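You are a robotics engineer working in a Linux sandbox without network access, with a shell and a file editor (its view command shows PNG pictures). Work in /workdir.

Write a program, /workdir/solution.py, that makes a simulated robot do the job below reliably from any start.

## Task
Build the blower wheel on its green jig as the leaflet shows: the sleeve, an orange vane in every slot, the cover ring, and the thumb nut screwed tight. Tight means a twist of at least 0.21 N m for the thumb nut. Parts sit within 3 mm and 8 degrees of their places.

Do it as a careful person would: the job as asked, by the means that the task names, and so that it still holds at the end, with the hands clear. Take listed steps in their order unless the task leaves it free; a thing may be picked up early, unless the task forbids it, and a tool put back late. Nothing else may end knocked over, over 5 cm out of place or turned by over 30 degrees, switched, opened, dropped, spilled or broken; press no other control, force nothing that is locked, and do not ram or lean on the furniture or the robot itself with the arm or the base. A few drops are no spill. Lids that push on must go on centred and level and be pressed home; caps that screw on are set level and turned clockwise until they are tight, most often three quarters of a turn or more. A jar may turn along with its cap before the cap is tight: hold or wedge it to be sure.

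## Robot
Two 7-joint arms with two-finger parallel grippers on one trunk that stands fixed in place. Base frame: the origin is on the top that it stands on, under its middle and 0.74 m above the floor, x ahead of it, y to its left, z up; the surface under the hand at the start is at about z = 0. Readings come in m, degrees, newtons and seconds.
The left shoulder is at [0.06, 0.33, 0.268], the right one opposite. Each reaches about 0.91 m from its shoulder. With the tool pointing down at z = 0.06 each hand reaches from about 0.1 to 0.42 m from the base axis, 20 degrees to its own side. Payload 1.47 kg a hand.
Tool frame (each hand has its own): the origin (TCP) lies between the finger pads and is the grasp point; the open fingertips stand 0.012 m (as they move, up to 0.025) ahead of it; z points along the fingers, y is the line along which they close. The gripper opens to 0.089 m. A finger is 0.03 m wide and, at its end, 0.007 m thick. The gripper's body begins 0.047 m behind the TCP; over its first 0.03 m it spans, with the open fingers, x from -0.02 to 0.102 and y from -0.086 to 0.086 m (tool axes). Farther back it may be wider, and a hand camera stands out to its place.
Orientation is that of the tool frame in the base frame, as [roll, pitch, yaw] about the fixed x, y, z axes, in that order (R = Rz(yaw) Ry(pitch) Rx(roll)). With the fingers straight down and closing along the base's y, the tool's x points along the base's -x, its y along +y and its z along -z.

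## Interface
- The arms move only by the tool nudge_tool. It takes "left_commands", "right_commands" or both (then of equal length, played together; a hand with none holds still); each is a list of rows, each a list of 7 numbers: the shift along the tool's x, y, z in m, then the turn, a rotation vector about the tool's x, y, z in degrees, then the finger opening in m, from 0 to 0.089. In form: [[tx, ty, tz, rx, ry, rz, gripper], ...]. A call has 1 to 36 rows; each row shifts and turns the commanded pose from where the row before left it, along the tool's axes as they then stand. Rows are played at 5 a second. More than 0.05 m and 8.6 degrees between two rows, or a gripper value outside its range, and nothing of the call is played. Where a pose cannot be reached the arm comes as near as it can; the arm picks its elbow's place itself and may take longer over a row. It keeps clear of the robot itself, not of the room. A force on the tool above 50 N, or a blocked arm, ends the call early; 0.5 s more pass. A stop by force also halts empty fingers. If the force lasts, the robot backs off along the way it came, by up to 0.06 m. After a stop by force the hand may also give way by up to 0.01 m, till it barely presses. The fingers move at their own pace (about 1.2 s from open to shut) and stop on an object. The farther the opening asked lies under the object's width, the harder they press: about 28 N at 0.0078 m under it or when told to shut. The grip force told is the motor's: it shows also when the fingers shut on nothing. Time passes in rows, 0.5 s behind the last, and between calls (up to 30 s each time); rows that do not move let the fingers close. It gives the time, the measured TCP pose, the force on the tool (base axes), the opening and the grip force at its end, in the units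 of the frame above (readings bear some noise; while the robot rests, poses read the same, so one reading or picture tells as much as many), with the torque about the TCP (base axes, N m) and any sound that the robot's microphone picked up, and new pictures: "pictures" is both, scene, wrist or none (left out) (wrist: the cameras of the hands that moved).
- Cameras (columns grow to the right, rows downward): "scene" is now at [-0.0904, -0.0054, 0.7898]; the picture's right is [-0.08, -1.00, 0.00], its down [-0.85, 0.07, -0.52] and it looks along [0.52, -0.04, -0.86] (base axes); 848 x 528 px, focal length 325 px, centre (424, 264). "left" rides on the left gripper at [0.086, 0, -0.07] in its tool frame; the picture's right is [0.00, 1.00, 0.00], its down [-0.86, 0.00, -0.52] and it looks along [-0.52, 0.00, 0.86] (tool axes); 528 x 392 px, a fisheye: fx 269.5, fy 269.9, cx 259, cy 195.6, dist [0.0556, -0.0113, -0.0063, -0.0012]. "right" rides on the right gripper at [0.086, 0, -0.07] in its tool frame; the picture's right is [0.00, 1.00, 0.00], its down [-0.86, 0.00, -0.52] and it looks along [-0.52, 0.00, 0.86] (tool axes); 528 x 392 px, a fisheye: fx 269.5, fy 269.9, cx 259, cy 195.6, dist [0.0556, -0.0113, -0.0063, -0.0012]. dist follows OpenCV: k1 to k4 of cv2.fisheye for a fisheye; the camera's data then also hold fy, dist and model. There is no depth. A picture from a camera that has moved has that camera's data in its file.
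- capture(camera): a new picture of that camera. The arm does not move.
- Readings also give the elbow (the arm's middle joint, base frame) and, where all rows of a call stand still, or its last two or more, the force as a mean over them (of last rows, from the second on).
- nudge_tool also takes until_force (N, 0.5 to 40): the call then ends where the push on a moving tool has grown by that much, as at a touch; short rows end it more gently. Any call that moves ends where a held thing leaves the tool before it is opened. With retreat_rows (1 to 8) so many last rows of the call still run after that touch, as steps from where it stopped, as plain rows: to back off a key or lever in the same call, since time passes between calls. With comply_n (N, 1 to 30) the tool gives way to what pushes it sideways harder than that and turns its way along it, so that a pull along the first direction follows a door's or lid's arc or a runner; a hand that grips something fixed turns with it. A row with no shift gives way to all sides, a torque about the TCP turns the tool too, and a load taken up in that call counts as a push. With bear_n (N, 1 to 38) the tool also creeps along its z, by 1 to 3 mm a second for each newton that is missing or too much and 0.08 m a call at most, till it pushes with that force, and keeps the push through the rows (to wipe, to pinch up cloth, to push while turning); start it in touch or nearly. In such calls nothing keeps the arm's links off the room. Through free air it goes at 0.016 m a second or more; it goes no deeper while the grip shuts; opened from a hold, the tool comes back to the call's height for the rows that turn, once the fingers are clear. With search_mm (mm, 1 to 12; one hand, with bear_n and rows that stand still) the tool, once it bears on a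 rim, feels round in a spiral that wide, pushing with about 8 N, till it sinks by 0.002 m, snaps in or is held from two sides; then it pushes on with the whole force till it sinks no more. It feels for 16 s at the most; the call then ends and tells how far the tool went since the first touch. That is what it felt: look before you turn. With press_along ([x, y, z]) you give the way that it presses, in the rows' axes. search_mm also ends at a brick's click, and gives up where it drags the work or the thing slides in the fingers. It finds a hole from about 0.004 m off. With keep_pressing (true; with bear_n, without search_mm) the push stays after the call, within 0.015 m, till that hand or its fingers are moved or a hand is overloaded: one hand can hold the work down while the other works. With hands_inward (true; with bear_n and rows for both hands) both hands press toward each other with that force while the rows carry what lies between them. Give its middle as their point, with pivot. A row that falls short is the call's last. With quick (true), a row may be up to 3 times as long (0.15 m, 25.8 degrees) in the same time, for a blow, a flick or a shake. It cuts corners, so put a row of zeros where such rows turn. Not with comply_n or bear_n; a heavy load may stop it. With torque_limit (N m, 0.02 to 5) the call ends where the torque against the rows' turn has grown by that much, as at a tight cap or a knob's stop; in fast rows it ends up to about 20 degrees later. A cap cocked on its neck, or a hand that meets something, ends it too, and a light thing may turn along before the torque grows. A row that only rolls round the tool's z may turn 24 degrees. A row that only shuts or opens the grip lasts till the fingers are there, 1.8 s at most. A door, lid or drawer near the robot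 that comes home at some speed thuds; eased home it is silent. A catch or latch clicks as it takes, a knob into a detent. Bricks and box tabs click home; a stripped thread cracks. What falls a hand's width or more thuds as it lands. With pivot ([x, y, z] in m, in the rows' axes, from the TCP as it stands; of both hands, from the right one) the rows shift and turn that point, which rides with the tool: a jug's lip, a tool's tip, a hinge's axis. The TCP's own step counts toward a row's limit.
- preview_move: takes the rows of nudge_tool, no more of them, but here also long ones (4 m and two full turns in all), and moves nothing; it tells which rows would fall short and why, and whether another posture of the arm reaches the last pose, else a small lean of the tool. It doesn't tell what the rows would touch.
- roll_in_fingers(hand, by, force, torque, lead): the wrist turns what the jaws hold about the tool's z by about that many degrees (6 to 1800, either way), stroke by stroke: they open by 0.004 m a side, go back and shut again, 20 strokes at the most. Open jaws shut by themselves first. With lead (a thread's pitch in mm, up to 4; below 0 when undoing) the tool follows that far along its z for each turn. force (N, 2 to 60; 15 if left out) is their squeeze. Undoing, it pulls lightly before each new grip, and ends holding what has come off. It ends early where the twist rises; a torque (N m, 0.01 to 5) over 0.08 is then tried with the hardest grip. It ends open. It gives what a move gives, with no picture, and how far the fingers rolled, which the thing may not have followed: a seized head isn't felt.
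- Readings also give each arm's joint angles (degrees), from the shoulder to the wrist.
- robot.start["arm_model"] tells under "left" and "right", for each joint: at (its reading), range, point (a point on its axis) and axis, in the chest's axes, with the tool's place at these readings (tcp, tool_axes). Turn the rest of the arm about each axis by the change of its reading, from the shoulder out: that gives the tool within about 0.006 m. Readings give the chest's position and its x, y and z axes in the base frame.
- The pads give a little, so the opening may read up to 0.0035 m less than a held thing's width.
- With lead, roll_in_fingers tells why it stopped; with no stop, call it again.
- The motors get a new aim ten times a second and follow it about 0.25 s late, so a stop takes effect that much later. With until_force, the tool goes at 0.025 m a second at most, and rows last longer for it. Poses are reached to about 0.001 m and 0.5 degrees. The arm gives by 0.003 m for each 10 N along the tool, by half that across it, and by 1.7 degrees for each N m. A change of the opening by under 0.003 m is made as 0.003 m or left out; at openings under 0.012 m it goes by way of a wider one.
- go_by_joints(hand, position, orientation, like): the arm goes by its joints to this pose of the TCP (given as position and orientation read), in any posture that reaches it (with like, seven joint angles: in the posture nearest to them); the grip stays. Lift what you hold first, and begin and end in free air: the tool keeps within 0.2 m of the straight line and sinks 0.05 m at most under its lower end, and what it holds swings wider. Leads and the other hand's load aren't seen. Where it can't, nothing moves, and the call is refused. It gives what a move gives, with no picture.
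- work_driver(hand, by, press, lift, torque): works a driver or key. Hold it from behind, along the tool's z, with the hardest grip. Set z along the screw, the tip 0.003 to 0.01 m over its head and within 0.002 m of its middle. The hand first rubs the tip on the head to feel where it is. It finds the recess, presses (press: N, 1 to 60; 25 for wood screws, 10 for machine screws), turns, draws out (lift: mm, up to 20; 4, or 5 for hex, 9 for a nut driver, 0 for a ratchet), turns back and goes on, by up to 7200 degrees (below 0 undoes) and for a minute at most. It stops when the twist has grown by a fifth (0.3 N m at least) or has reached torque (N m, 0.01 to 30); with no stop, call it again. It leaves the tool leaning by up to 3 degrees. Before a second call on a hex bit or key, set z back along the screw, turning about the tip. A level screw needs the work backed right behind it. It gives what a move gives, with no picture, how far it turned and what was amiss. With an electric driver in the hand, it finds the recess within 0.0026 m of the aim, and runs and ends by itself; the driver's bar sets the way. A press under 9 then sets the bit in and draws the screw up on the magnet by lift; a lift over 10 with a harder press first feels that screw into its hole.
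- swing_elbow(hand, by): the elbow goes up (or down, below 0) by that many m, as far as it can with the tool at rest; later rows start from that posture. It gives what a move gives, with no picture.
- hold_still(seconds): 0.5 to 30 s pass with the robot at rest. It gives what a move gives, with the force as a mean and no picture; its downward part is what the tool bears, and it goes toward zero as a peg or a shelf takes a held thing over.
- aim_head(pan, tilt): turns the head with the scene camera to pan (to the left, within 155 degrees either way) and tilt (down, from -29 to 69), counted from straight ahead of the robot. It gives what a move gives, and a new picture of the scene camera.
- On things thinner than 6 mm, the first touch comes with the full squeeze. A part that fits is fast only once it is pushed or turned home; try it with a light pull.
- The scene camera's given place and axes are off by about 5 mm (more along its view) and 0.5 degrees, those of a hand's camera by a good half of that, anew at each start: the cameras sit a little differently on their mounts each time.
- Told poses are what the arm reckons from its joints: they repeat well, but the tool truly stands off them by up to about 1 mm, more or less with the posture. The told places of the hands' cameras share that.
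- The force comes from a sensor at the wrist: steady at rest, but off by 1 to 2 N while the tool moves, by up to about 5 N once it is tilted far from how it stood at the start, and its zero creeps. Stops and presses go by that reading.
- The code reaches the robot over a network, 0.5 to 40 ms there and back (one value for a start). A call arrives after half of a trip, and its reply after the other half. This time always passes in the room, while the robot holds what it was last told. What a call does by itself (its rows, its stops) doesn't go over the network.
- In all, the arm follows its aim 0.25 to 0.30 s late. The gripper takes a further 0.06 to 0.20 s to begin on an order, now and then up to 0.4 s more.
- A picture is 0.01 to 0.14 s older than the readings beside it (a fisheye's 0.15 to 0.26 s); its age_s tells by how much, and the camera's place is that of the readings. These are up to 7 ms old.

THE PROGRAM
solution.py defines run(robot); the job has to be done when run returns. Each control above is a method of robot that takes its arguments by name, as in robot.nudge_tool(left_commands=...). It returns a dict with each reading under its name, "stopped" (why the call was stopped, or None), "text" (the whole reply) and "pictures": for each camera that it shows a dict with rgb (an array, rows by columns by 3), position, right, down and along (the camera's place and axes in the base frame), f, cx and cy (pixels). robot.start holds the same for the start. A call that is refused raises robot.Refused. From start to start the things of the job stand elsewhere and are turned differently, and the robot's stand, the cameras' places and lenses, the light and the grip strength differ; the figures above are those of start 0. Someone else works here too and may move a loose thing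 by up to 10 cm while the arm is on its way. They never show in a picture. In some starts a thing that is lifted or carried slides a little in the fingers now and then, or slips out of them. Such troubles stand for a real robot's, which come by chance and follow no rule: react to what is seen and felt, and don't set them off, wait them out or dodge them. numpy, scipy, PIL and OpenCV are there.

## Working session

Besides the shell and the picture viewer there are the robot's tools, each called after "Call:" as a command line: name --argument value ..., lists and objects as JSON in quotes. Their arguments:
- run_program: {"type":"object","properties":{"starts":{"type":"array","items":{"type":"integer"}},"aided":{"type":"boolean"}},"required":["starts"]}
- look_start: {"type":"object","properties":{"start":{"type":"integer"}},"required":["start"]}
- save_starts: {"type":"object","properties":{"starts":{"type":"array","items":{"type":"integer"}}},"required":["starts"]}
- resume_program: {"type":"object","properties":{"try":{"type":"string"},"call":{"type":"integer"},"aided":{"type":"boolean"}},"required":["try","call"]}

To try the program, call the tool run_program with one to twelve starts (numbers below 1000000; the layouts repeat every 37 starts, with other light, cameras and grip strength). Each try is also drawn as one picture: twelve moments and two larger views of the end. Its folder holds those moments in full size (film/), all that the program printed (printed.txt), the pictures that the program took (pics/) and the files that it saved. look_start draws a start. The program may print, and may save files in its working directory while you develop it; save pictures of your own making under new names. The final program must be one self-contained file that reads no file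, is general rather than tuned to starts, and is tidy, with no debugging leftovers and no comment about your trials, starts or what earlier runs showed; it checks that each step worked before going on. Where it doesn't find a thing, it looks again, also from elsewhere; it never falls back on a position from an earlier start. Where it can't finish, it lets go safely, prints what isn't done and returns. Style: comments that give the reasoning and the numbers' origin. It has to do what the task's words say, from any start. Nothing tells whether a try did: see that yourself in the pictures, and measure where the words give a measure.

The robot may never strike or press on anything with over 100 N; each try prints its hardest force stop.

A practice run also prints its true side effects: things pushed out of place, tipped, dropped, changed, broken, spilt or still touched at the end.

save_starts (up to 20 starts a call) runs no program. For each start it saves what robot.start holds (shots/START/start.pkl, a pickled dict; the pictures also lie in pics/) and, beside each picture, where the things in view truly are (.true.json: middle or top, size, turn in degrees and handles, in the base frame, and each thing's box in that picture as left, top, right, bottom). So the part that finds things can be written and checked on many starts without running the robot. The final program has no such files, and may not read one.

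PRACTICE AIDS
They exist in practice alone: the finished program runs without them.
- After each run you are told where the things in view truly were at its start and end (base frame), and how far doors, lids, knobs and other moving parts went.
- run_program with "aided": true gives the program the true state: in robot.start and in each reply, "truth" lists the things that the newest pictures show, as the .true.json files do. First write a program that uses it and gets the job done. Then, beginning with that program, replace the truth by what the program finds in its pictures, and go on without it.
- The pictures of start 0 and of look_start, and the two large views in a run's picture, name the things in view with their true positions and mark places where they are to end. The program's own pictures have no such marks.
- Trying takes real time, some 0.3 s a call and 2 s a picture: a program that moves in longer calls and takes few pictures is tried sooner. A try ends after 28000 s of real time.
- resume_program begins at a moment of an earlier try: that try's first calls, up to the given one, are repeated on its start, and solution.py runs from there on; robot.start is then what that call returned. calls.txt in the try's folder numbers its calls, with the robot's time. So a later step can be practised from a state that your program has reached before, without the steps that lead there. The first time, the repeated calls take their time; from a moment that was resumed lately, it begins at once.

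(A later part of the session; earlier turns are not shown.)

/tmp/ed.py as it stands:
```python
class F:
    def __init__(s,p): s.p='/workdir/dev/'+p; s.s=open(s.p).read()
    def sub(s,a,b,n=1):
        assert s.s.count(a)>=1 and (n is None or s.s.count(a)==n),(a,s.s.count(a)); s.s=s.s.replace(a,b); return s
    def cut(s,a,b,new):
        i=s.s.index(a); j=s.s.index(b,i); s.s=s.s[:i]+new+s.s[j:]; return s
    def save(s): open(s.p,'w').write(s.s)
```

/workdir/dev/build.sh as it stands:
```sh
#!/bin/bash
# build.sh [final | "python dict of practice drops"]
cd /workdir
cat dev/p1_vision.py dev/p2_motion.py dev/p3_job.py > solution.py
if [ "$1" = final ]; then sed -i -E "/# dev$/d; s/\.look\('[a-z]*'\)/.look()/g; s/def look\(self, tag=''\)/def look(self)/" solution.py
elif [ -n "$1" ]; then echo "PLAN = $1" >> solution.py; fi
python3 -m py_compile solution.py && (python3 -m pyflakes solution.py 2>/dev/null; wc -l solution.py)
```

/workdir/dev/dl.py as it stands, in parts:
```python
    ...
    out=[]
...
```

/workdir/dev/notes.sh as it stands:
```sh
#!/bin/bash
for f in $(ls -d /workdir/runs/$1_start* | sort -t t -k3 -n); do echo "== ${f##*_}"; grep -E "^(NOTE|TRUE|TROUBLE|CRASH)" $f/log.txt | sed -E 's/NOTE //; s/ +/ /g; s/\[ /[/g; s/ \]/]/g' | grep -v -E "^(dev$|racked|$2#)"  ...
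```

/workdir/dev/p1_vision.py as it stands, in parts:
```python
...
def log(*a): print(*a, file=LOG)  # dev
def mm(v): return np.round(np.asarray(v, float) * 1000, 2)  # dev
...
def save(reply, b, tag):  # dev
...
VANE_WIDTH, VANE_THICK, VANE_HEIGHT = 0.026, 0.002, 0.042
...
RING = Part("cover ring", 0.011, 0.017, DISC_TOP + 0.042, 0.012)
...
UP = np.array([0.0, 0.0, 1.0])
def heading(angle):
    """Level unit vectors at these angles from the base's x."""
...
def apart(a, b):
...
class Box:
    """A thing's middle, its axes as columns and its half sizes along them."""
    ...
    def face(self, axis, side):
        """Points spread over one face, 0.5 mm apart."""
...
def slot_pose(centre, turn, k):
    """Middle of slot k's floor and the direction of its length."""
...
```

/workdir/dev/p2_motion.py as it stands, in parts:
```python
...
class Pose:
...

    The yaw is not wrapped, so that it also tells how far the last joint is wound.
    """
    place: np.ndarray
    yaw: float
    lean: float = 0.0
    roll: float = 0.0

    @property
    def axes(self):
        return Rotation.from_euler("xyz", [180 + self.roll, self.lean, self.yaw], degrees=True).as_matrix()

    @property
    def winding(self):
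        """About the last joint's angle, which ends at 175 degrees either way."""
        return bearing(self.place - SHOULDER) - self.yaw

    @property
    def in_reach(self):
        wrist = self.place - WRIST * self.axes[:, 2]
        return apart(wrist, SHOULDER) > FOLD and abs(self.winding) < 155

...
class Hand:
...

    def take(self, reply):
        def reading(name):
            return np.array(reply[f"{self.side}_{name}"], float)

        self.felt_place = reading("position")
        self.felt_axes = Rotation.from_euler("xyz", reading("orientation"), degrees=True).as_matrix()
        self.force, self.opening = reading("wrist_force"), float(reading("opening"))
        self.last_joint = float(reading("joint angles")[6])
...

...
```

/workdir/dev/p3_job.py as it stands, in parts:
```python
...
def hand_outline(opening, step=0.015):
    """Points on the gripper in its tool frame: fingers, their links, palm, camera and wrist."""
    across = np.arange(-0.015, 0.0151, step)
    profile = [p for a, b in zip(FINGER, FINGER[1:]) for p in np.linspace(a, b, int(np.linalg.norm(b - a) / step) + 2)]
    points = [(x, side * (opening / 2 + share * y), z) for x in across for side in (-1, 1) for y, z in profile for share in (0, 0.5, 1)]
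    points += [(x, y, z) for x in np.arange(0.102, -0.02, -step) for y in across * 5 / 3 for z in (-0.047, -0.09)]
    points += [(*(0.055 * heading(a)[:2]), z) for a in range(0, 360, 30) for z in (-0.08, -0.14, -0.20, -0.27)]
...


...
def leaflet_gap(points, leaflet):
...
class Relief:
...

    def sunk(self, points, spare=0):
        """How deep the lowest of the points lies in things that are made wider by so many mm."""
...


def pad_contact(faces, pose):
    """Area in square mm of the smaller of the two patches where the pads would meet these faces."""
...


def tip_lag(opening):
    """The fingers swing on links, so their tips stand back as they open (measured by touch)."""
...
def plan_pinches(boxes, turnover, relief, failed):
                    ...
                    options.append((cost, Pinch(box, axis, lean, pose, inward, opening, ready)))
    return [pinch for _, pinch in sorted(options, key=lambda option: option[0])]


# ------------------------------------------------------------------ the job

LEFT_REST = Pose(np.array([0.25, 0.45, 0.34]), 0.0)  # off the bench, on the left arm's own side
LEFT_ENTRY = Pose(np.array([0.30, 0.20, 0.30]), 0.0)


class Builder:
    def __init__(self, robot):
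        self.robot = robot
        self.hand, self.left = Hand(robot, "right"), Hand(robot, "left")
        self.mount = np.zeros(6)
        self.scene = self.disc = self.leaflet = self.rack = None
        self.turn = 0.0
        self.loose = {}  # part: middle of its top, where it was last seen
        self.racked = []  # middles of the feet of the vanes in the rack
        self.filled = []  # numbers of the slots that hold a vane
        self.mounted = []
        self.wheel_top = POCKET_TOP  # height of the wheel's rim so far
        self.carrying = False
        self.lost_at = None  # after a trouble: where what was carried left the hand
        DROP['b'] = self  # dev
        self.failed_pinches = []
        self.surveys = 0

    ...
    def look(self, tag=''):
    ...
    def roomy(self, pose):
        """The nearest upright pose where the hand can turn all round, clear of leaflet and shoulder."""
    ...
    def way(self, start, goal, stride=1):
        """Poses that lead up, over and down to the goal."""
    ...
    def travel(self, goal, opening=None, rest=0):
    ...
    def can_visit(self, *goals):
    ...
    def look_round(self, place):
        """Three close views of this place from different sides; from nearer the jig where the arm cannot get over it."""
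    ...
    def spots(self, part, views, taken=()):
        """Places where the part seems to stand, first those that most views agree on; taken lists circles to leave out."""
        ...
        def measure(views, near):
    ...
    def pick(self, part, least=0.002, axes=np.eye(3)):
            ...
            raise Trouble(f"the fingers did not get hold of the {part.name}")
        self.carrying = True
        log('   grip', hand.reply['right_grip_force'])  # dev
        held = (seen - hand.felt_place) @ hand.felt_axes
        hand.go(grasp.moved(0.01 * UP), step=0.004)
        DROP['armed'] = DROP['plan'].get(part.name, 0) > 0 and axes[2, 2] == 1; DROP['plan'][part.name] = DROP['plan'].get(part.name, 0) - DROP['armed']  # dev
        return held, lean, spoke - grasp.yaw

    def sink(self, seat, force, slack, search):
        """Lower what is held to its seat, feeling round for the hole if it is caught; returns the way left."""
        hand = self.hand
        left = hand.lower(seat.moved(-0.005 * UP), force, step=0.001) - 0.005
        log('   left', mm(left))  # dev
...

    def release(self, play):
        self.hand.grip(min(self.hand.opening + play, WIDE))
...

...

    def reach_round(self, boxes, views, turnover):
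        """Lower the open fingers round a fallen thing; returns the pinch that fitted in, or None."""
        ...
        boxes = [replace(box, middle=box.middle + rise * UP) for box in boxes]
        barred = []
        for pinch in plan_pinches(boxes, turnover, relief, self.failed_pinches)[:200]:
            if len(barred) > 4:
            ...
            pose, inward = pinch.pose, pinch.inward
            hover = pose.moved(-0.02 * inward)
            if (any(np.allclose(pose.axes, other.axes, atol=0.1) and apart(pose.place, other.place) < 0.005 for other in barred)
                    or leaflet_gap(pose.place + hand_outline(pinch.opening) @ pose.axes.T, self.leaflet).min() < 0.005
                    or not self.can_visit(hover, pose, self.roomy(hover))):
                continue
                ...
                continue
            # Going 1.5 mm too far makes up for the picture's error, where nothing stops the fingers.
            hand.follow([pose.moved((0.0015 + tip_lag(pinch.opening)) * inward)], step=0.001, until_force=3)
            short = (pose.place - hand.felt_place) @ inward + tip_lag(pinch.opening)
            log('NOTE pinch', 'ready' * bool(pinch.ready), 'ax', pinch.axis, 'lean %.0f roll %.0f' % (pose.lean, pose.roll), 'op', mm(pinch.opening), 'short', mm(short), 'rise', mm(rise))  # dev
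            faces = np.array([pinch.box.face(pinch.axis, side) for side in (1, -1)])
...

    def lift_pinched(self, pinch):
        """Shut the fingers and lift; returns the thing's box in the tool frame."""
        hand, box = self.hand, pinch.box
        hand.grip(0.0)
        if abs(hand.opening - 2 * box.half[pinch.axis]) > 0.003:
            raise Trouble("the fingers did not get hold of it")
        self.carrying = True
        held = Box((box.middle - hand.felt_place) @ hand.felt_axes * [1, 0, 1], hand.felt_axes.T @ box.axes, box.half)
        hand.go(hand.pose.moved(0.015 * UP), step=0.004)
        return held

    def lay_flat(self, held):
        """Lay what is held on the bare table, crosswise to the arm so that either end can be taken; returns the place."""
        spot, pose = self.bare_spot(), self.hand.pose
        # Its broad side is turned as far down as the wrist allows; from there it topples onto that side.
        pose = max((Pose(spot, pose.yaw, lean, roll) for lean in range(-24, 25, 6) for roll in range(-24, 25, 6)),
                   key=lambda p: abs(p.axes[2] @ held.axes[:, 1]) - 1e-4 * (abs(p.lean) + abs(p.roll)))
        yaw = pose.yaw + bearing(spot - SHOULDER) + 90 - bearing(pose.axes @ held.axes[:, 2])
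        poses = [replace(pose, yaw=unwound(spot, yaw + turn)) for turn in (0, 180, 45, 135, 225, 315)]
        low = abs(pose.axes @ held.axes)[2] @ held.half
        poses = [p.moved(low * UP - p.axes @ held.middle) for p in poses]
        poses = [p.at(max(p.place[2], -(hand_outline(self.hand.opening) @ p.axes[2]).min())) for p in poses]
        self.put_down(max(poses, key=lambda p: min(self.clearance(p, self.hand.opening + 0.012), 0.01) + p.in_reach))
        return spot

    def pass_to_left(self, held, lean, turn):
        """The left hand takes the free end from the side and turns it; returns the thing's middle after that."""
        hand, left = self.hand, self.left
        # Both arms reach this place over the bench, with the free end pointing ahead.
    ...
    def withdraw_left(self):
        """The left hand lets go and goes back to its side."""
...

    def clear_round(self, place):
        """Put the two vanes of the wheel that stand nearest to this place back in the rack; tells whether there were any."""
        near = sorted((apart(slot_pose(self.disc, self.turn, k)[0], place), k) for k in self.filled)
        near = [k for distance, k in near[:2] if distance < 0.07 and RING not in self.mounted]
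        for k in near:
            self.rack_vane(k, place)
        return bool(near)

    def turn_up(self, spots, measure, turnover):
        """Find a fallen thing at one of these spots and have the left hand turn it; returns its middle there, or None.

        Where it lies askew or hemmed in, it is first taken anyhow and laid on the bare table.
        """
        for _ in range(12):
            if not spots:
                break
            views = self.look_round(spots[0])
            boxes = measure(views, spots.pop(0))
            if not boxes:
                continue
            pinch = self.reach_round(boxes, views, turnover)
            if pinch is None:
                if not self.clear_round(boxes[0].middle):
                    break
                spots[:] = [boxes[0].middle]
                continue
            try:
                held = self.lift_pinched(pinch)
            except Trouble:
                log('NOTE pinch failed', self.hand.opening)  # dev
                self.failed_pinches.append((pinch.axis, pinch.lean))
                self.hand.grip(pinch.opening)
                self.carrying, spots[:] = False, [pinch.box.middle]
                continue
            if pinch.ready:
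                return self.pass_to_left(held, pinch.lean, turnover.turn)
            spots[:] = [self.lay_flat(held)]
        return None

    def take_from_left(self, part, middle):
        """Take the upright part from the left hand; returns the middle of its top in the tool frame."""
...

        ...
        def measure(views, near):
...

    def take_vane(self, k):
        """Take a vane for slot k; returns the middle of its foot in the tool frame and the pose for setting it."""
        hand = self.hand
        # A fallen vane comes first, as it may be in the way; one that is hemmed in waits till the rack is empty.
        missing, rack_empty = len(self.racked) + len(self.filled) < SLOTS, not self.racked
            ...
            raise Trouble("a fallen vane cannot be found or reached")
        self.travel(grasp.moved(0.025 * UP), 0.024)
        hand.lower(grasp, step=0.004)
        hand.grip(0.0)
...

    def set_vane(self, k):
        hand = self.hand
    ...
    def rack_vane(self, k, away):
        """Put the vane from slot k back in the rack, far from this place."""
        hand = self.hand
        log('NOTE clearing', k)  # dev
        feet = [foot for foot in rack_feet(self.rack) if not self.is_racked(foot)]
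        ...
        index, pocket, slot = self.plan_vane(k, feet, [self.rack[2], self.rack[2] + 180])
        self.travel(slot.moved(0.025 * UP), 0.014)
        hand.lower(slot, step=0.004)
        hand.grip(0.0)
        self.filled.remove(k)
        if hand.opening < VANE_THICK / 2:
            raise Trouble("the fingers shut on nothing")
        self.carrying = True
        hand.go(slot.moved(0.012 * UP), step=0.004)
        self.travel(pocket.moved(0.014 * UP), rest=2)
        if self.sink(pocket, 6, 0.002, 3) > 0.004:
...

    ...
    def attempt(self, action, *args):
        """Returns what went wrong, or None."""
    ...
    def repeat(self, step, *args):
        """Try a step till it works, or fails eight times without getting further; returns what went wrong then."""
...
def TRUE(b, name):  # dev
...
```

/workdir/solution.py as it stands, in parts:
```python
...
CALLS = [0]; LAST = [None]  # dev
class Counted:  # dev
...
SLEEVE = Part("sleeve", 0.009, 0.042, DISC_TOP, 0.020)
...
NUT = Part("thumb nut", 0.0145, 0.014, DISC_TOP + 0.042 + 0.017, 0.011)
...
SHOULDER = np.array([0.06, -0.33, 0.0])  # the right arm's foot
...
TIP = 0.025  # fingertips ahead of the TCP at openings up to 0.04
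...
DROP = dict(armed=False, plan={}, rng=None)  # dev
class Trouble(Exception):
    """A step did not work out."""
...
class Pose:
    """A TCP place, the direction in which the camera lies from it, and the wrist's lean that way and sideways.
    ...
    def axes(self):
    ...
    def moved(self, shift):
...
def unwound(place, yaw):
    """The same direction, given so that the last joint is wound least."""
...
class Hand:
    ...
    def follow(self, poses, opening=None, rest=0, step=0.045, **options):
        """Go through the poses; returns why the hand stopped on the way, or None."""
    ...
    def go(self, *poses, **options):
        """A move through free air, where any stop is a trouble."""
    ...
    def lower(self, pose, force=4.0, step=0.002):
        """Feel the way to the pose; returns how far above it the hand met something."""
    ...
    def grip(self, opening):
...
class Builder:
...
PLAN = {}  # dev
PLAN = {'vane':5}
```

View /tmp/m.png

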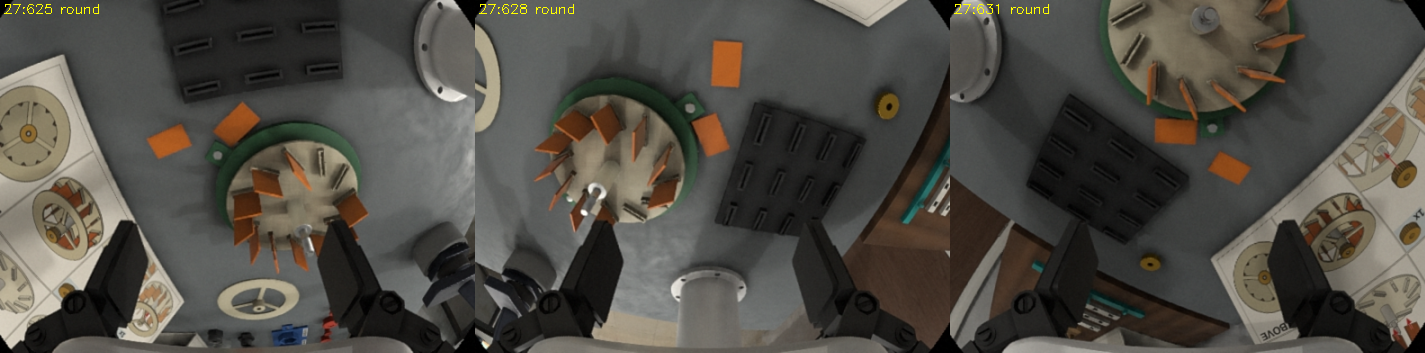

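```bash
cd /workdir; cat dev/mk.py; cat dev/t3.py; grep -n "look" runs/037_start5/log.txt | sed -n 50,75p; sed -n 417,422p runs/037_start5/log.txt | cut -c1-160
```

```text
# mk.py run call test.py : solution.py that goes on from that look with the test's body
import sys,pickle,subprocess,numpy as np
run,n,test=sys.argv[1:4]; subprocess.run(['/workdir/dev/build.sh']+sys.argv[4:5],stdout=subprocess.DEVNULL)
d=pickle.load(open(f'/workdir/runs/{run}/m{int(n):03d}.pkl','rb'))
st={k:d[k] for k in 'disc turn mount rack leaflet racked filled loose'.split()}
open('/workdir/solution.py','a').write(f'''
def run(robot):
    robot = Counted(robot); CALLS[0] = {n}
    b = Builder(robot); st = pickle.loads({pickle.dumps(st)!r})
    b.__dict__.update(st); b.loose = {{p: st['loose'][p.name] for p in (SLEEVE, RING, NUT) if p.name in st['loose']}}
    if b.filled: b.wheel_top = 0.07
    DROP['plan'] = dict(PLAN); DROP['rng'] = np.random.default_rng(1)
    try: test(b)
    except Exception:
        import traceback; log('CRASH', traceback.format_exc()[-300:].replace('\\n', '|'))
'''+open(test).read())
import sys; sys.path.insert(0,'/workdir/dev')
from dl import *
for run in ('010_start1','010_start2','010_start4','011_start0','011_start2','011_start4'):
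    R=recs(run,'survey,disc')[:7]
    S=[View(d['pic']) for d in R[:3]]; D=[View(d['pic']) for d in R[3:]]
    jig=np.median([j for j in map(spot_jig,S) if j is not None],0); t=time.time()
    c,turn,mount,share=fit_disc(D+S,jig,0,np.zeros(6),calibrate=True); print(run,mm(jig-c)[:2],mm(c)[:2],round(turn,2),mm(mount[:3]),np.degrees(mount[3:]).round(2),round(share,2),round(time.time()-t,1))
246:  222 look round
248:  225 look round
265:  240 look vover
274:  245 look vseat
284:  255 look vover
291:  259 look vseat
301:  269 look vover
308:  273 look vseat
314:  278 look survey
316:  280 look survey
318:  282 look survey
321:  285 look round
323:  288 look round
325:  291 look round
339:  304 look round
341:  307 look round
343:  310 look round
371:  336 look vover
378:  340 look vseat
384:  345 look survey
386:  347 look survey
388:  349 look survey
391:  352 look round
393:  355 look round
395:  358 look round
422:  382 look round
NOTE no pinch
TROUBLE a fallen vane cannot be found or reached
  378 t=733 p=[ 275.  -375.9  165. ] y=-127 l=0 e=[-0.1  0.2  0. ] F=[ 0.4 -1.  -0.9] T=[ 0.16  0.07 -0.01] op=0.0888 q7=139.1 
  379 t=733 p=[ 274.9 -375.9  164.9] y=-127 l=0 e=[-0.2  0.3 -0.1] F=[ 0.4 -1.  -1. ] T=[ 0.16  0.06 -0.01] op=0.0888 q7=138.7 
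  381 t=736 p=[ 280.1 -317.9  164.8] y=-112 l=0 e=[ 0.4 -0.1 -0.2] F=[ 0.3 -1.3 -0.9] T=[ 0.2   0.05 -0.01] op=0.0888 q7=135.9 
  382 look round
```

```bash
cd /workdir; cp dev/p3_job.py dev/p3_job_v5.py; cp dev/p1_vision.py dev/p1_v5.py; cat > /tmp/e1.py <<'EOF'
exec(open('/tmp/ed.py').read())
f=F('p3_job.py')
f.cut('''    def sunk(self, points, spare=0):''','''def pad_contact''','''    def read(self, image, points):
        cells = np.clip(np.rint((points[..., :2] - self.corner) / self.STEP).astype(int), 0, min(image.shape) - 1)
        return image[cells[..., 0], cells[..., 1]]

    def sunk(self, points, spare=0):
        """How deep the lowest of the points lies in things that are made wider by so many mm."""
        return (self.read(self.maps[spare], points) - points[..., 2]).max(-1)

    def gap(self, points, level):
        """How far the points are from anything that stands higher than this level."""
        return self.STEP * self.read(cv2.distanceTransform(np.uint8(self.maps[0] < level), cv2.DIST_L2, 5), points)


''')
f.sub('''    return [pinch for _, pinch in sorted(options, key=lambda option: option[0])]
''','''    return [pinch for _, pinch in sorted(options, key=lambda option: option[0])]


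def plan_drags(box, relief, leaflet):
    """Ways to slide a flat thing to a freer place under the shut fingertips, best first: (pose, shift)."""
    top = box.middle + box.half[1] * box.axes[:, 1] * np.sign(box.axes[2, 1])
    shifts = heading(np.arange(0, 360, 10))[:, None] * np.arange(0, 0.12, 0.004)[:, None]
    places = top + shifts
    gap = relief.gap(places, box.middle[2])
    # It turns by itself as it brushes past things, so only its width has to fit through.
    passable = gap > min(gap[0, 0], box.half[0]) - 0.002
    room = (np.minimum(gap, 0.035) + np.minimum(relief.gap(places, 0.003), 0.035) - 0.05 * np.linalg.norm(shifts, axis=-1)
            + np.minimum(np.linalg.norm(places - SHOULDER, axis=-1), 0.19) + np.minimum(leaflet_gap(places, leaflet), 0.06))
    options = []
    for yaw, lean in product(range(0, 360, 15), (0, 14, 26, 36)):
        pose = Pose(top, unwound(top, yaw), lean)
        pose = pose.moved(-pose.axes @ [0.015 * (lean > 0), 0, TIP])
        if pose.in_reach and abs(box.axes[2, 1]) > 0.6:
            points = pose.place + hand_outline(0.0, 0.008) @ pose.axes.T + shifts[:, :, None]
            clear = passable & (relief.sunk(points, 1) < 0.001) & (leaflet_gap(points, leaflet).min(-1) > 0.005)
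            gain = (room - room[0, 0]) * np.cumprod(clear, axis=1)
            if gain.max() > 0.005:
                options.append((lean / 4000 + abs(pose.winding) / 30000 - gain.max(), pose, shifts.reshape(-1, 3)[gain.argmax()]))
    return [option[1:] for option in sorted(options, key=lambda option: option[0])]
''')
f.sub('''        self.failed_pinches = []
''','')
f.cut('''    def reach_round(self, boxes, views, turnover):''','''        barred = []''','''    def reach_round(self, boxes, relief, turnover, failed):
        """Lower the open fingers round a fallen thing; returns the pinch that fitted in, or None."""
        hand = self.hand
''')
f.sub('turnover, relief, self.failed_pinches)[:200]','turnover, relief, failed)[:200]')
f.sub('''            hover = pose.moved(-0.02 * inward)
''','''            hover, outline = pose.moved(-0.02 * inward), pose.place + hand_outline(pinch.opening, 0.003) @ pose.axes.T
''')
f.sub('''                    or leaflet_gap(pose.place + hand_outline(pinch.opening) @ pose.axes.T, self.leaflet).min() < 0.005
                    or not self.can_visit(hover, pose, self.roomy(hover))):''','''                    or leaflet_gap(outline, self.leaflet).min() < 0.005 or not self.can_visit(hover, pose, self.roomy(hover))):''')
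f.sub('''            # Going 1.5 mm too far makes up for the picture's error, where nothing stops the fingers.
            hand.follow([pose.moved((0.0015 + tip_lag(pinch.opening)) * inward)], step=0.001, until_force=3)
''','''            # Fingertips that are to stand on something are sent 1.5 mm too far, to be sure that they do.
            beyond = tip_lag(pinch.opening) + 0.0015 * (relief.sunk(outline) > -0.001)
            hand.follow([pose.moved(beyond * inward)], step=0.001, until_force=3)
''')
f.sub(""", 'short', mm(short), 'rise', mm(rise))""",""", 'short', mm(short), 'beyond', mm(beyond))""")
f.cut('''    def lift_pinched(self, pinch):''','''    def lay_flat''','''    def lift_pinched(self, pinch):
        """Shut the fingers and lift; returns the thing's box in the tool frame, or None if they do not hold it."""
        hand, box = self.hand, pinch.box
        hand.grip(0.0)
        if abs(hand.opening - 2 * box.half[pinch.axis]) > 0.003:
            log('NOTE pinch failed', self.hand.opening)  # dev
            hand.grip(pinch.opening)
            return None
        held = Box((box.middle - hand.felt_place) @ hand.felt_axes * [1, 0, 1], hand.felt_axes.T @ box.axes, box.half)
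        self.lift_off()
        return held

    def drag(self, box, relief):
        """Slide a fallen thing out of its corner; returns its new place, in a list that is empty if there is no way."""
        hand = self.hand
        for pose, shift in plan_drags(box, relief, self.leaflet)[:30]:
            hover = pose.moved(0.015 * UP)
            if self.can_visit(hover, pose, pose.moved(shift), self.roomy(pose.moved(shift))):
                self.travel(hover, 0.0, rest=2)
                hand.lower(pose.moved(-0.01 * UP), 3, step=0.001)
                start = hand.place
                hand.follow([hand.pose.moved(shift)], step=0.004, bear_n=4, comply_n=10, press_along=[float(v) for v in -UP @ hand.axes])
                log('NOTE drag', mm(shift), 'lean', pose.lean, 'yaw', pose.yaw, mm(start - pose.place), mm(hand.place - start), hand.reply['stopped'])  # dev
                return [box.middle + hand.place - start]
        log('NOTE no drag')  # dev
        return []

''')
f.cut('''    def clear_round(self, place):''','''    def take_from_left''','''    def clear_round(self, place):
        """Put the two vanes of the wheel that stand nearest to this place back in the rack; lists the place if there were any."""
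        near = sorted((apart(slot_pose(self.disc, self.turn, k)[0], place), k) for k in self.filled)
        near = [k for distance, k in near[:2] if distance < 0.07 and RING not in self.mounted]
        for k in near:
            self.rack_vane(k, place)
        return [place] * bool(near)

    def turn_up(self, spots, measure, turnover):
        """Find a fallen thing at one of these spots and have the left hand turn it; returns its middle there, or None.

        Where it lies askew, it is first taken anyhow and laid on the bare table; where the fingers
        get no hold, it is dragged into the open, or else room is made round it.
        """
        failed = []
        for _ in range(12):
            if not spots:
                break
            views = self.look_round(spots[0])
            boxes = measure(views, spots.pop(0))
            if not boxes:
                continue
            relief = self.relief(boxes[0].middle, views)
            # Its shaded lower edge hardly shows, so it tends to be seen above what it rests on.
            rise = np.clip(relief.sunk(np.r_[boxes[0].face(1, 1), boxes[0].face(1, -1)]), -0.002, 0.0)
            boxes = [replace(box, middle=box.middle + rise * UP) for box in boxes]
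            pinch = self.reach_round(boxes, relief, turnover, failed) if len(failed) < 3 else None
            if pinch is None:
                failed, spots[:0] = [], self.drag(boxes[0], relief) or self.clear_round(boxes[0].middle)
            elif (held := self.lift_pinched(pinch)) is None:
                failed, spots[:0] = failed + [(pinch.axis, pinch.lean)], [pinch.box.middle]
            elif not pinch.ready:
                failed, spots[:0] = [], [self.lay_flat(held)]
            else:
                return self.pass_to_left(held, pinch.lean, turnover.turn)
        return None

''')
f.sub('''    def release(self, play):''','''    def lift_off(self):
        """Begin to carry what has just been gripped, unless it is caught somewhere."""
        self.hand.go(self.hand.pose.moved(0.012 * UP), step=0.004, until_force=12)
        self.carrying = True

    def release(self, play):''')
f.sub('''        self.carrying = True
        log('   grip', hand.reply['right_grip_force'])  # dev
        held = (seen - hand.felt_place) @ hand.felt_axes
        hand.go(grasp.moved(0.01 * UP), step=0.004)
''','''        log('   grip', hand.reply['right_grip_force'])  # dev
        held = (seen - hand.felt_place) @ hand.felt_axes
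        self.lift_off()
''')
f.cut('''        self.travel(grasp.moved(0.025 * UP), 0.024)
        hand.lower(grasp, step=0.004)''','''    def set_vane''','''        held = self.pull_vane(foot, grasp, 0.024)
        if foot[2] < 0.1: DROP['armed'] = DROP['plan'].get('vane', 0) > 0 and not missing and DROP['rng'].random() < 0.45; DROP['plan']['vane'] = DROP['plan'].get('vane', 0) - DROP['armed']  # dev
        return held, seat

''')
f.sub('''    def take_vane(self, k):
        """Take a vane for slot k; returns the middle of its foot in the tool frame and the pose for setting it."""
        hand = self.hand
''','''    def pull_vane(self, foot, grasp, opening):
        """Take an upright vane from a pocket or from the left hand; returns the middle of its foot in the tool frame."""
        hand = self.hand
        self.travel(grasp.moved(0.025 * UP), opening)
        hand.lower(grasp, step=0.004)
        hand.grip(0.0)
        if hand.opening < VANE_THICK / 2:
            raise Trouble("the fingers shut on nothing")
        held = (foot - hand.felt_place) @ hand.felt_axes * [1, 0, 1]
        self.withdraw_left()
        self.lift_off()
        return held

    def take_vane(self, k):
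        """Take a vane for slot k; returns the middle of its foot in the tool frame and the pose for setting it."""
''')
f.cut('''        self.travel(slot.moved(0.025 * UP), 0.014)''','''        self.travel(pocket.moved(0.014 * UP), rest=2)''','''        self.filled.remove(k)
        held = self.pull_vane(slot_pose(self.disc, self.turn, k)[0], slot, 0.012)
        pocket = replace(pocket, place=feet[index] - pocket.axes @ held)
''')
f.sub('''        hand = self.hand
        log('NOTE clearing', k)''','''        log('NOTE clearing', k)''')
f.save()
EOF
python3 /tmp/e1.py; cat > /tmp/t_drag.py <<'EOF'
def test(b):
    b.lost_at = b.hand.place
    b.repeat2 = True
    t = b.attempt(b.set_vanes)
    log('NOTE RESULT', t); b.look('end'); log('TRUE', TRUE(b,'vane'))
EOF
python3 dev/mk.py 037_start27 622 /tmp/t_drag.py; python3 -m pyflakes solution.py; grep -n "^ *622" runs/037_start27/calls.txt | cut -c1-150; grep -n "^ *349" runs/037_start5/calls.txt | cut -c1-150
```

```text
622:622 1308.4 s capture
349:349 708.8 s capture
python3.13: No module named pyflakes
```

```bash
cd /workdir; cat > dev/mk.py <<'EOF'
# mk.py run:call[,run:call...] test.py [plan]: solution.py that goes on from one of these looks with the test's body
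import sys,pickle,subprocess,numpy as np
cases,test=sys.argv[1:3]; subprocess.run(['/workdir/dev/build.sh']+sys.argv[3:4],stdout=subprocess.DEVNULL)
S=[]
for c in cases.split(','):
    run,n=c.split(':')
    d=pickle.load(open(f'/workdir/runs/{run}/m{int(n):03d}.pkl','rb'))
    S.append((int(n),d['place'],{k:d[k] for k in 'disc turn mount rack leaflet racked filled loose'.split()},
      float([l for l in open(f'/workdir/runs/{run}/calls.txt') if l.split()[0]==n][0].split()[1])))
open('/workdir/solution.py','a').write(f'''
def run(robot):
    n, _, st, _ = min(pickle.loads({pickle.dumps(S)!r}), key=lambda s: abs(s[3] - robot.start['time_s']) + 1000 * np.linalg.norm(s[1] - robot.start['right_position']))
    robot = Counted(robot); CALLS[0] = n
    b = Builder(robot)
    b.__dict__.update(st); b.loose = {{p: st['loose'][p.name] for p in (SLEEVE, RING, NUT) if p.name in st['loose']}}
    if b.filled: b.wheel_top = 0.07
    DROP['plan'] = dict(PLAN); DROP['rng'] = np.random.default_rng(1)
    try: test(b)
    except Exception:
        import traceback; log('CRASH', traceback.format_exc()[-300:].replace('\\n', '|'))
'''+open(test).read())
EOF
cat > /tmp/t_drag.py <<'EOF'
def test(b):
    b.lost_at = b.hand.place
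    t = b.attempt(b.set_vanes)
    log('NOTE RESULT', t); b.look('end'); log('TRUE', TRUE(b,'vane'))
EOF
python3 dev/mk.py 037_start27:622,037_start5:349 /tmp/t_drag.py; python3 -m py_compile solution.py
```

```text
(no output)
```

Call:
resume_program --try "037_start5" --call 349 --aided true

```text
start 5: the program ran to its end; ended at 972 s after 149 calls; force stops 1, the hardest at 50 N; side effects: none; picture: runs/038_start5/film.png
truly, at the start (base frame, m): orange vane middle [0.184, -0.263, 0.027], turned 0.0 degrees; orange vane middle [0.184, -0.301, 0.027], turned 0.0 degrees; orange vane middle [0.184, -0.339, 0.027], turned 0.0 degrees; orange vane middle [0.184, -0.377, 0.027], turned 0.0 degrees; orange vane middle [0.24, -0.263, 0.027], turned 0.0 degrees; orange vane middle [0.24, -0.301, 0.027], turned 0.0 degrees; orange vane middle [0.24, -0.339, 0.027], turned 0.0 degrees; orange vane middle [0.24, -0.377, 0.027], turned 0.0 degrees; orange vane middle [0.296, -0.263, 0.027], turned 0.0 degrees; orange vane middle [0.296, -0.301, 0.027], turned 0.0 degrees; orange vane middle [0.296, -0.339, 0.027], turned 0.0 degrees; orange vane middle [0.296, -0.377, 0.027], turned 0.0 degrees; spacer sleeve middle [0.064, -0.196, 0.021], turned 136.0 degrees; cover ring middle [0.29, 0.072, 0.009], turned -81.0 degrees; thumb nut middle [0.354, -0.123, 0.007], turned -58.0 degrees; leaflet middle [0.519, -0.125, 0.133], turned -90.0 degrees
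truly, at the end (base frame, m): orange vane middle [0.166, -0.124, 0.046], turned 34.0 degrees; orange vane middle [0.196, -0.074, 0.046], turned -26.0 degrees; orange vane middle [0.195, -0.175, 0.046], turned 95.0 degrees; orange vane middle [0.175, -0.095, 0.046], turned 5.0 degrees; orange vane middle [0.274, -0.155, 0.046], turned 4.0 degrees; orange vane middle [0.224, -0.183, 0.046], turned 124.0 degrees; orange vane middle [0.174, -0.153, 0.046], turned -115.0 degrees; orange vane middle [0.253, -0.175, 0.046], turned -26.0 degrees; orange vane middle [0.226, -0.067, 0.046], turned 125.0 degrees; orange vane middle [0.275, -0.097, 0.046], turned 64.0 degrees; orange vane middle [0.283, -0.126, 0.046], turned 34.0 degrees; orange vane middle [0.254, -0.075, 0.046], turned 95.0 degrees; spacer sleeve middle [0.225, -0.125, 0.046], turned 100.0 degrees; cover ring middle [0.29, 0.072, 0.009], turned -81.0 degrees; thumb nut middle [0.354, -0.123, 0.007], turned -58.0 degrees; wheel disc middle [0.225, -0.125, 0.053], turned -91.0 degrees
```

Call:
resume_program --try "037_start27" --call 622 --aided true

```text
start 27: the program ran to its end; ended at 1522 s after 95 calls; force stops 0; side effects: none; picture: runs/039_start27/film.png
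truly, at the start (base frame, m): orange vane middle [0.234, -0.313, 0.027], turned 0.0 degrees; orange vane middle [0.234, -0.351, 0.027], turned 0.0 degrees; orange vane middle [0.234, -0.389, 0.027], turned 0.0 degrees; orange vane middle [0.234, -0.427, 0.027], turned 0.0 degrees; orange vane middle [0.29, -0.313, 0.027], turned 0.0 degrees; orange vane middle [0.29, -0.351, 0.027], turned 0.0 degrees; orange vane middle [0.29, -0.389, 0.027], turned 0.0 degrees; orange vane middle [0.29, -0.427, 0.027], turned 0.0 degrees; orange vane middle [0.346, -0.313, 0.027], turned 0.0 degrees; orange vane middle [0.346, -0.351, 0.027], turned 0.0 degrees; orange vane middle [0.346, -0.389, 0.027], turned 0.0 degrees; orange vane middle [0.346, -0.427, 0.027], turned 0.0 degrees; spacer sleeve middle [0.164, -0.279, 0.021], turned -73.0 degrees; cover ring middle [0.342, 0.062, 0.009], turned -77.0 degrees; thumb nut middle [0.413, -0.442, 0.007], turned 122.0 degrees; leaflet middle [0.573, -0.175, 0.133], turned -89.0 degrees
truly, at the end (base frame, m): orange vane middle [0.225, -0.204, 0.046], turned 65.0 degrees; orange vane middle [0.304, -0.125, 0.046], turned 95.0 degrees; orange vane middle [0.307, -0.228, 0.049], turned -24.0 degrees; orange vane middle [0.333, -0.175, 0.046], turned 35.0 degrees; orange vane middle [0.325, -0.204, 0.046], turned 5.0 degrees; orange vane middle [0.323, -0.268, 0.001], turned 125.0 degrees; orange vane middle [0.275, -0.233, 0.046], turned 125.0 degrees; orange vane middle [0.326, -0.146, 0.046], turned 65.0 degrees; orange vane middle [0.276, -0.117, 0.046], turned 125.0 degrees; orange vane middle [0.247, -0.125, 0.046], turned -25.0 degrees; orange vane middle [0.225, -0.146, 0.046], turned 5.0 degrees; orange vane middle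 [0.218, -0.175, 0.046], turned 35.0 degrees; spacer sleeve middle [0.275, -0.175, 0.046], turned -32.0 degrees; cover ring middle [0.342, 0.062, 0.009], turned -77.0 degrees; thumb nut middle [0.413, -0.442, 0.007], turned 122.0 degrees; wheel disc middle [0.275, -0.175, 0.053], turned -90.0 degrees
Trouble: a fallen vane cannot be found or reached.
```

```bash
cd /workdir; dev/notes.sh 038; dev/notes.sh 039; grep -B3 -A1 "NOTE drag" runs/038_start5/log.txt runs/039_start27/log.txt -h | cut -c1-330
```

```text
== start5
spots [[181.0, -356.0]]
TRUE [([164.0, -359.0, 7.0], -87.0, 90), ([175.0, -153.0, 46.0], -115.0, 180)]
fit [164.05 -358.8 7.49] len [-1. -0.05 -0.] n [-0. 0. 1.] 0.9 0.98 [152, 124, 196]
no pinch
drag [104. 0. 0.] lean 26 yaw -14.999999999999966 [-0.81 0.25 -0.56] [102.9 0.5 -0.3] None
TRUE [([264.0, -358.0, 7.0], -87.0, 90), ([175.0, -153.0, 46.0], -115.0, 180)]
fit [263.86 -357.88 8.21] len [1. 0.05 0.02] n [-0.02 -0.02 1.] 0.95 1.0 [198, 160, 172]
pinch ax 2 lean -24 roll 0 op 54.0 short 0.34 beyond 4.62
TRUE [([337.0, -60.0, 1.0], 45.0, 90), ([175.0, -153.0, 46.0], -115.0, 180)]
fit [336.84 -59.48 1.7] len [-0.7 0.71 -0.02] n [-0.02 0. 1.] 1.0 0.96 [184, 146, 184]
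pinch ready ax 0 lean -15 roll 0 op 38.0 short -0.05 beyond 2.37
vise 0.002 [0.8 0.6 -0.3]
RESULT None
TRUE [([174.0, -153.0, 46.0], -115.0, 180)]
== start27
spots [[394.0, -260.0], [328.0, -263.0]]
TRUE [([396.0, -264.0, 1.0], 101.0, 90), ([304.0, -226.0, 46.0], -26.0, 180), ([323.0, -268.0, 1.0], 125.0, 90), ([274.0, -233.0, 46.0], 124.0, 180)]
fit [395.83 -263.58 1.06] len [-0.98 -0.19 -0.01] n [-0.01 -0.01 1.] 1.0 0.97 [184, 148, 184]
pinch ready ax 0 lean -15 roll 0 op 38.0 short 0.38 beyond 2.37
vise 0.002 [-0.8 -0.2 0.2]
spots [[331.0, -260.0]]
TRUE [([225.0, -203.0, 46.0], 64.0, 180), ([304.0, -226.0, 46.0], -26.0, 180), ([323.0, -268.0, 1.0], 125.0, 90), ([275.0, -233.0, 46.0], 124.0, 180)]
fit [322.97 -267.76 1.47] len [-0.82 -0.58 -0.01] n [0.01 -0.04 1.] 0.97 0.99 [198, 174, 138]
no pinch
drag [64. 0. 0.] lean 0 yaw 14.999999999999998 [0.71 -0.29 6.53] [62.6 -0.8 -9.7] None
TRUE [([225.0, -204.0, 46.0], 65.0, 180), ([307.0, -228.0, 49.0], -24.0, 166), ([323.0, -268.0, 1.0], 125.0, 90), ([275.0, -233.0, 46.0], 125.0, 180)]
TROUBLE a fallen vane cannot be found or reached
RESULT a fallen vane cannot be found or reached
TRUE [([225.0, -204.0, 46.0], 65.0, 180), ([307.0, -228.0, 49.0], -24.0, 166), ([323.0, -268.0, 1.0], 125.0, 90), ([275.0, -233.0, 46.0], 125.0, 180)]
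  423 t=781 p=[ 161.2 -358.7   51.6] y=-15 l=26 e=[-0.4 -0.6 -0.5] F=[ 0.4 -1.1 -1.1] T=[ 0.17  0.13 -0.07] op=0.0 q7=42.5 
  424 t=785 p=[ 160.8 -357.9   36.5] y=-15 l=26 e=[-0.8  0.2  9.4] F=[ 0.4 -1.4  1.1] T=[ 0.14  0.08 -0.07] op=0.0 q7=42.7 stopped in row 19 (right hand): the force on the tool changed by as much as was asked; the commanded pose now lies on the row's line, as far along as 
  425 t=791 p=[ 263.7 -357.4   36.2] y=-15 l=26 e=[-1.1  0.5 -0.3] F=[-1.6 -0.2  5.8] T=[ 0.19  0.14 -0.07] op=0.0 q7=47.3 
NOTE drag [104.   0.   0.] lean 26 yaw -14.999999999999966 [-0.81  0.25 -0.56] [102.9   0.5  -0.3] None
  427 t=792 p=[ 263.5 -357.8  163.9] y=-15 l=26 e=[-0.2 -0.4 -1.1] F=[ 0.6 -1.3 -0.9] T=[ 0.2   0.14 -0.08] op=0.0 q7=46.7 
--
  704 t=1497 p=[ 322.9 -268.6   42.8] y=15 l=0 e=[-0.1 -0.8  0.3] F=[-0.3 -0.1  0.9] T=[ 0.02 -0.06  0.01] op=0.0 q7=48.9 
  705 t=1500 p=[ 323.7 -268.1   34. ] y=15 l=0 e=[ 0.7 -0.3 16.5] F=[-0.1 -0.4  1. ] T=[ 0.07 -0.01  0.  ] op=0.0 q7=49.5 stopped in row 12 (right hand): the force on the tool changed by as much as was asked; the commanded pose now lies on the row's line, as far along as 
  706 t=1504 p=[ 386.3 -268.9   24.3] y=15 l=0 e=[-1.4 -0.8 -9.7] F=[-2.4 -0.4  4.2] T=[ 0.03 -0.03  0.03] op=0.0 q7=47.5 
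NOTE drag [64.  0.  0.] lean 0 yaw 14.999999999999998 [ 0.71 -0.29  6.53] [62.6 -0.8 -9.7] None
  708 t=1505 p=[ 386.1 -268.5  164.4] y=15 l=0 e=[-0.2  0.4 -0.6] F=[-0.1 -0.3  0.5] T=[ 0.05 -0.02  0.  ] op=0.0 q7=40.7 
```

```bash
cd /workdir; cat > /tmp/e1.py <<'EOF'
exec(open('/tmp/ed.py').read())
f=F('p3_job.py')
f.sub('''    points = [(x, side * (opening / 2 + share * y), z) for x in across for side in (-1, 1) for y, z in profile for share in (0, 0.5, 1)]
''','''    # Over the last 16 mm the links hardly close any further.
    points = [(x, side * (max(opening, 0.016 * (z < -0.02)) / 2 + share * y), z)
              for x in across for side in (-1, 1) for y, z in profile for share in (0, 0.5, 1)]
''')
f.sub("clear = passable & (relief.sunk(points, 1) < 0.001)","clear = passable & (relief.sunk(points, 2) < 0.001)")
f.cut('''        for pose, shift in plan_drags''','''        log('NOTE no drag')''','''        for pose, shift in plan_drags(box, relief, self.leaflet)[:20]:
            hover = pose.moved(0.015 * UP)
            if self.can_visit(hover, pose, pose.moved(shift), self.roomy(pose.moved(shift))):
                self.travel(hover, 0.0, rest=2)
                hand.lower(pose.moved(-0.01 * UP), 3, step=0.001)
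                start = hand.place
                if start[2] > pose.place[2] + 0.0025:
                    log('NOTE drag high', mm(start - pose.place))  # dev
                    continue  # the hand has met something else
                hand.follow([hand.pose.moved(shift)], step=0.004, bear_n=4, comply_n=10, press_along=hand.down)
                log('NOTE drag', mm(shift), 'lean', pose.lean, 'yaw', round(pose.yaw), mm(start - pose.place), mm(hand.place - start), hand.reply['stopped'])  # dev
                return [box.middle + hand.place - start]
''')
f.sub("press_along=[float(v) for v in -UP @ hand.axes]","press_along=hand.down")
f.save()
F('p2_motion.py').sub('''    def take(self, reply):''','''    @property
    def down(self):
        """Straight down, in the tool's axes."""
        return [float(v) for v in -UP @ self.axes]

    def take(self, reply):''').save()
EOF
python3 /tmp/e1.py; grep -n look runs/039_start27/log.txt | tail -12; cat > /tmp/t_rest.py <<'EOF'
def test(b):
    b.lost_at = b.hand.place; b.mounted=[SLEEVE]; b.attempt(b.set_vanes)
    for step in (b.set_vanes, b.set_ring, b.align_ring, b.screw_on_nut):
        t = b.repeat(step)
        log('NOTE RESULT', step.__name__, t); b.look('end'); log('TRUE', TRUE(b,'vane'))
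        if t: break
EOF
python3 dev/mk.py 039_start27:$(grep look runs/039_start27/log.txt | tail -1 | awk '{print $1}') /tmp/t_rest.py; tail -3 runs/039_start27/calls.txt | cut -c1-100
```

```text
54:  679 look vover
63:  684 look vseat
69:  689 look survey
71:  691 look survey
73:  693 look survey
76:  696 look round
78:  699 look round
80:  702 look round
90:  710 look round
92:  713 look round
94:  716 look round
98:  717 look end
715 1522.0 s nudge_tool
716 1522.0 s capture
717 1522.1 s capture
```

Call:
resume_program --try "039_start27" --call 717 --aided true

```text
start 27: the program ran to its end; ended at 2077 s after 185 calls; force stops 0; side effects: bw nut is still touched; picture: runs/040_start27/film.png
truly, at the start (base frame, m): orange vane middle [0.234, -0.313, 0.027], turned 0.0 degrees; orange vane middle [0.234, -0.351, 0.027], turned 0.0 degrees; orange vane middle [0.234, -0.389, 0.027], turned 0.0 degrees; orange vane middle [0.234, -0.427, 0.027], turned 0.0 degrees; orange vane middle [0.29, -0.313, 0.027], turned 0.0 degrees; orange vane middle [0.29, -0.351, 0.027], turned 0.0 degrees; orange vane middle [0.29, -0.389, 0.027], turned 0.0 degrees; orange vane middle [0.29, -0.427, 0.027], turned 0.0 degrees; orange vane middle [0.346, -0.313, 0.027], turned 0.0 degrees; orange vane middle [0.346, -0.351, 0.027], turned 0.0 degrees; orange vane middle [0.346, -0.389, 0.027], turned 0.0 degrees; orange vane middle [0.346, -0.427, 0.027], turned 0.0 degrees; spacer sleeve middle [0.164, -0.279, 0.021], turned -73.0 degrees; cover ring middle [0.342, 0.062, 0.009], turned -77.0 degrees; thumb nut middle [0.413, -0.442, 0.007], turned 122.0 degrees; leaflet middle [0.573, -0.175, 0.133], turned -89.0 degrees
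truly, at the end (base frame, m): orange vane middle [0.304, -0.125, 0.046], turned 95.0 degrees; orange vane middle [0.304, -0.225, 0.046], turned -25.0 degrees; orange vane middle [0.333, -0.175, 0.046], turned 35.0 degrees; orange vane middle [0.325, -0.204, 0.046], turned 5.0 degrees; orange vane middle [0.247, -0.225, 0.046], turned -85.0 degrees; orange vane middle [0.275, -0.233, 0.046], turned 125.0 degrees; orange vane middle [0.325, -0.146, 0.046], turned 65.0 degrees; orange vane middle [0.275, -0.117, 0.046], turned 125.0 degrees; orange vane middle [0.246, -0.125, 0.046], turned -25.0 degrees; orange vane middle [0.225, -0.146, 0.046], turned 5.0 degrees; orange vane middle [0.217, -0.175, 0.046], turned 35.0 degrees; spacer sleeve middle [0.275, -0.175, 0.046], turned -32.0 degrees; cover ring middle [0.274, -0.175, 0.075], turned -91.0 degrees; thumb nut middle [0.275, -0.175, 0.091], turned 163.0 degrees; wheel disc middle [0.275, -0.175, 0.053], turned -90.0 degrees; leaflet middle [0.573, -0.175, 0.133], turned -89.0 degrees
Trouble: a fallen vane cannot be found or reached.
```

```bash
cd /workdir; dev/notes.sh 040 "" 200; grep "count" runs/040_start27/log.txt | cut -c1-250
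```

```text
== start27
spots [[328.0, -263.0]]
TRUE [([225.0, -204.0, 46.0], 67.0, 180), ([305.0, -225.0, 46.0], -24.0, 180), ([323.0, -268.0, 1.0], 125.0, 90), ([276.0, -233.0, 46.0], 126.0, 180)]
fit [322.92 -267.67 1.08] len [0.81 0.58 0.02] n [0.01 -0.05 1.] 0.97 0.98 [138, 176, 196]
no pinch
drag high [0.27 -0.28 4.83]
drag [74.85 -13.2 0.] lean 0 yaw 45 [-0.33 0.02 -0.67] [75.3 -12.9 -2.] None
TRUE [([225.0, -204.0, 46.0], 67.0, 180), ([305.0, -225.0, 46.0], -24.0, 180), ([337.0, -275.0, 1.0], 142.0, 90), ([276.0, -233.0, 46.0], 126.0, 180)]
TROUBLE a fallen vane cannot be found or reached
spots [[340.0, -269.0]]
TRUE [([225.0, -204.0, 46.0], 67.0, 180), ([305.0, -225.0, 46.0], -24.0, 180), ([337.0, -275.0, 1.0], 142.0, 90), ([276.0, -233.0, 46.0], 126.0, 180)]
fit [337.43 -275.21 1.11] len [0.62 0.78 0.01] n [0.01 -0.03 1.] 0.99 0.98 [188, 192, 172]
pinch ready ax 0 lean -24 roll 0 op 31.0 short 2.05 beyond 1.6
pinch ax 0 lean -15 roll 0 op 34.0 short 0.16 beyond 1.9
TRUE [([225.0, -204.0, 46.0], 67.0, 180), ([305.0, -225.0, 46.0], -24.0, 180), ([371.0, -59.0, 1.0], -139.0, 90), ([276.0, -233.0, 46.0], 126.0, 180)]
fit [370.89 -58.54 1.13] len [-0.66 0.75 -0.] n [-0.03 -0.02 1.] 1.0 0.97 [186, 148, 184]
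pinch ready ax 0 lean -15 roll 0 op 38.0 short 0.0 beyond 2.37
vise 0.002 [-0.7 0.4 -0.2]
RESULT set_vanes None
TRUE [([226.0, -205.0, 46.0], 67.0, 180), ([305.0, -225.0, 46.0], -24.0, 180), ([276.0, -233.0, 46.0], 126.0, 180)]
RESULT set_ring None
TRUE [([226.0, -205.0, 46.0], 67.0, 180), ([305.0, -225.0, 46.0], -24.0, 180), ([276.0, -233.0, 46.0], 126.0, 180)]
spokes 0.0 [([275.0, -175.0, 76.0], -90.0, 0)]
RESULT align_ring None
TRUE [([226.0, -205.0, 46.0], 67.0, 180), ([305.0, -225.0, 46.0], -24.0, 180), ([276.0, -233.0, 46.0], 126.0, 180)]
top 105.0
rolled None 1100.0 0.32
top 101.2
rolled the twist at the wrist rose to the torque asked for 1071.0 0.32
top 97.5
RESULT screw_on_nut None
TRUE [([225.0, -204.0, 46.0], 65.0, 180), ([304.0, -225.0, 46.0], -25.0, 180), ([275.0, -233.0, 46.0], 125.0, 180)]
   count [[0.0, 0.0, 0.0], [0.0, 0.0, 0.0], [0.0, 0.0, 0.0], [0.0, 0.0, 0.0], [0.0, 0.0, 0.0], [0.0, 0.0, 0.0], [0.0, 0.0, 0.0], [0.0, 0.0, 0.0], [0.0, 0.0, 0.0], [0.0, 0.0, 0.0], [0.1, 0.0, 0.0], [0.0, 0.0, 0.0]]
   count [[1.0, 1.0, 0.8], [1.0, 1.0, 0.9], [1.0, 1.0, 0.9], [1.0, 1.0, 1.0], [0.8, 0.7, 1.0], [0.4, 0.0, 1.0], [1.0, 0.3, 1.0], [1.0, 1.0, 1.0], [0.0, 0.0, 0.0], [1.0, 1.0, 0.9], [0.7, 1.0, 1.0], [1.0, 1.0, 0.7]]
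   count [[1.0, 1.0, 0.8], [1.0, 0.9, 0.9], [1.0, 1.0, 0.9], [1.0, 1.0, 1.0], [0.8, 0.7, 1.0], [0.3, 0.0, 1.0], [1.0, 0.2, 1.0], [1.0, 1.0, 1.0], [0.9, 1.0, 0.8], [0.7, 1.0, 1.0], [0.7, 1.0, 0.8], [1.0, 1.0, 0.6]]
```

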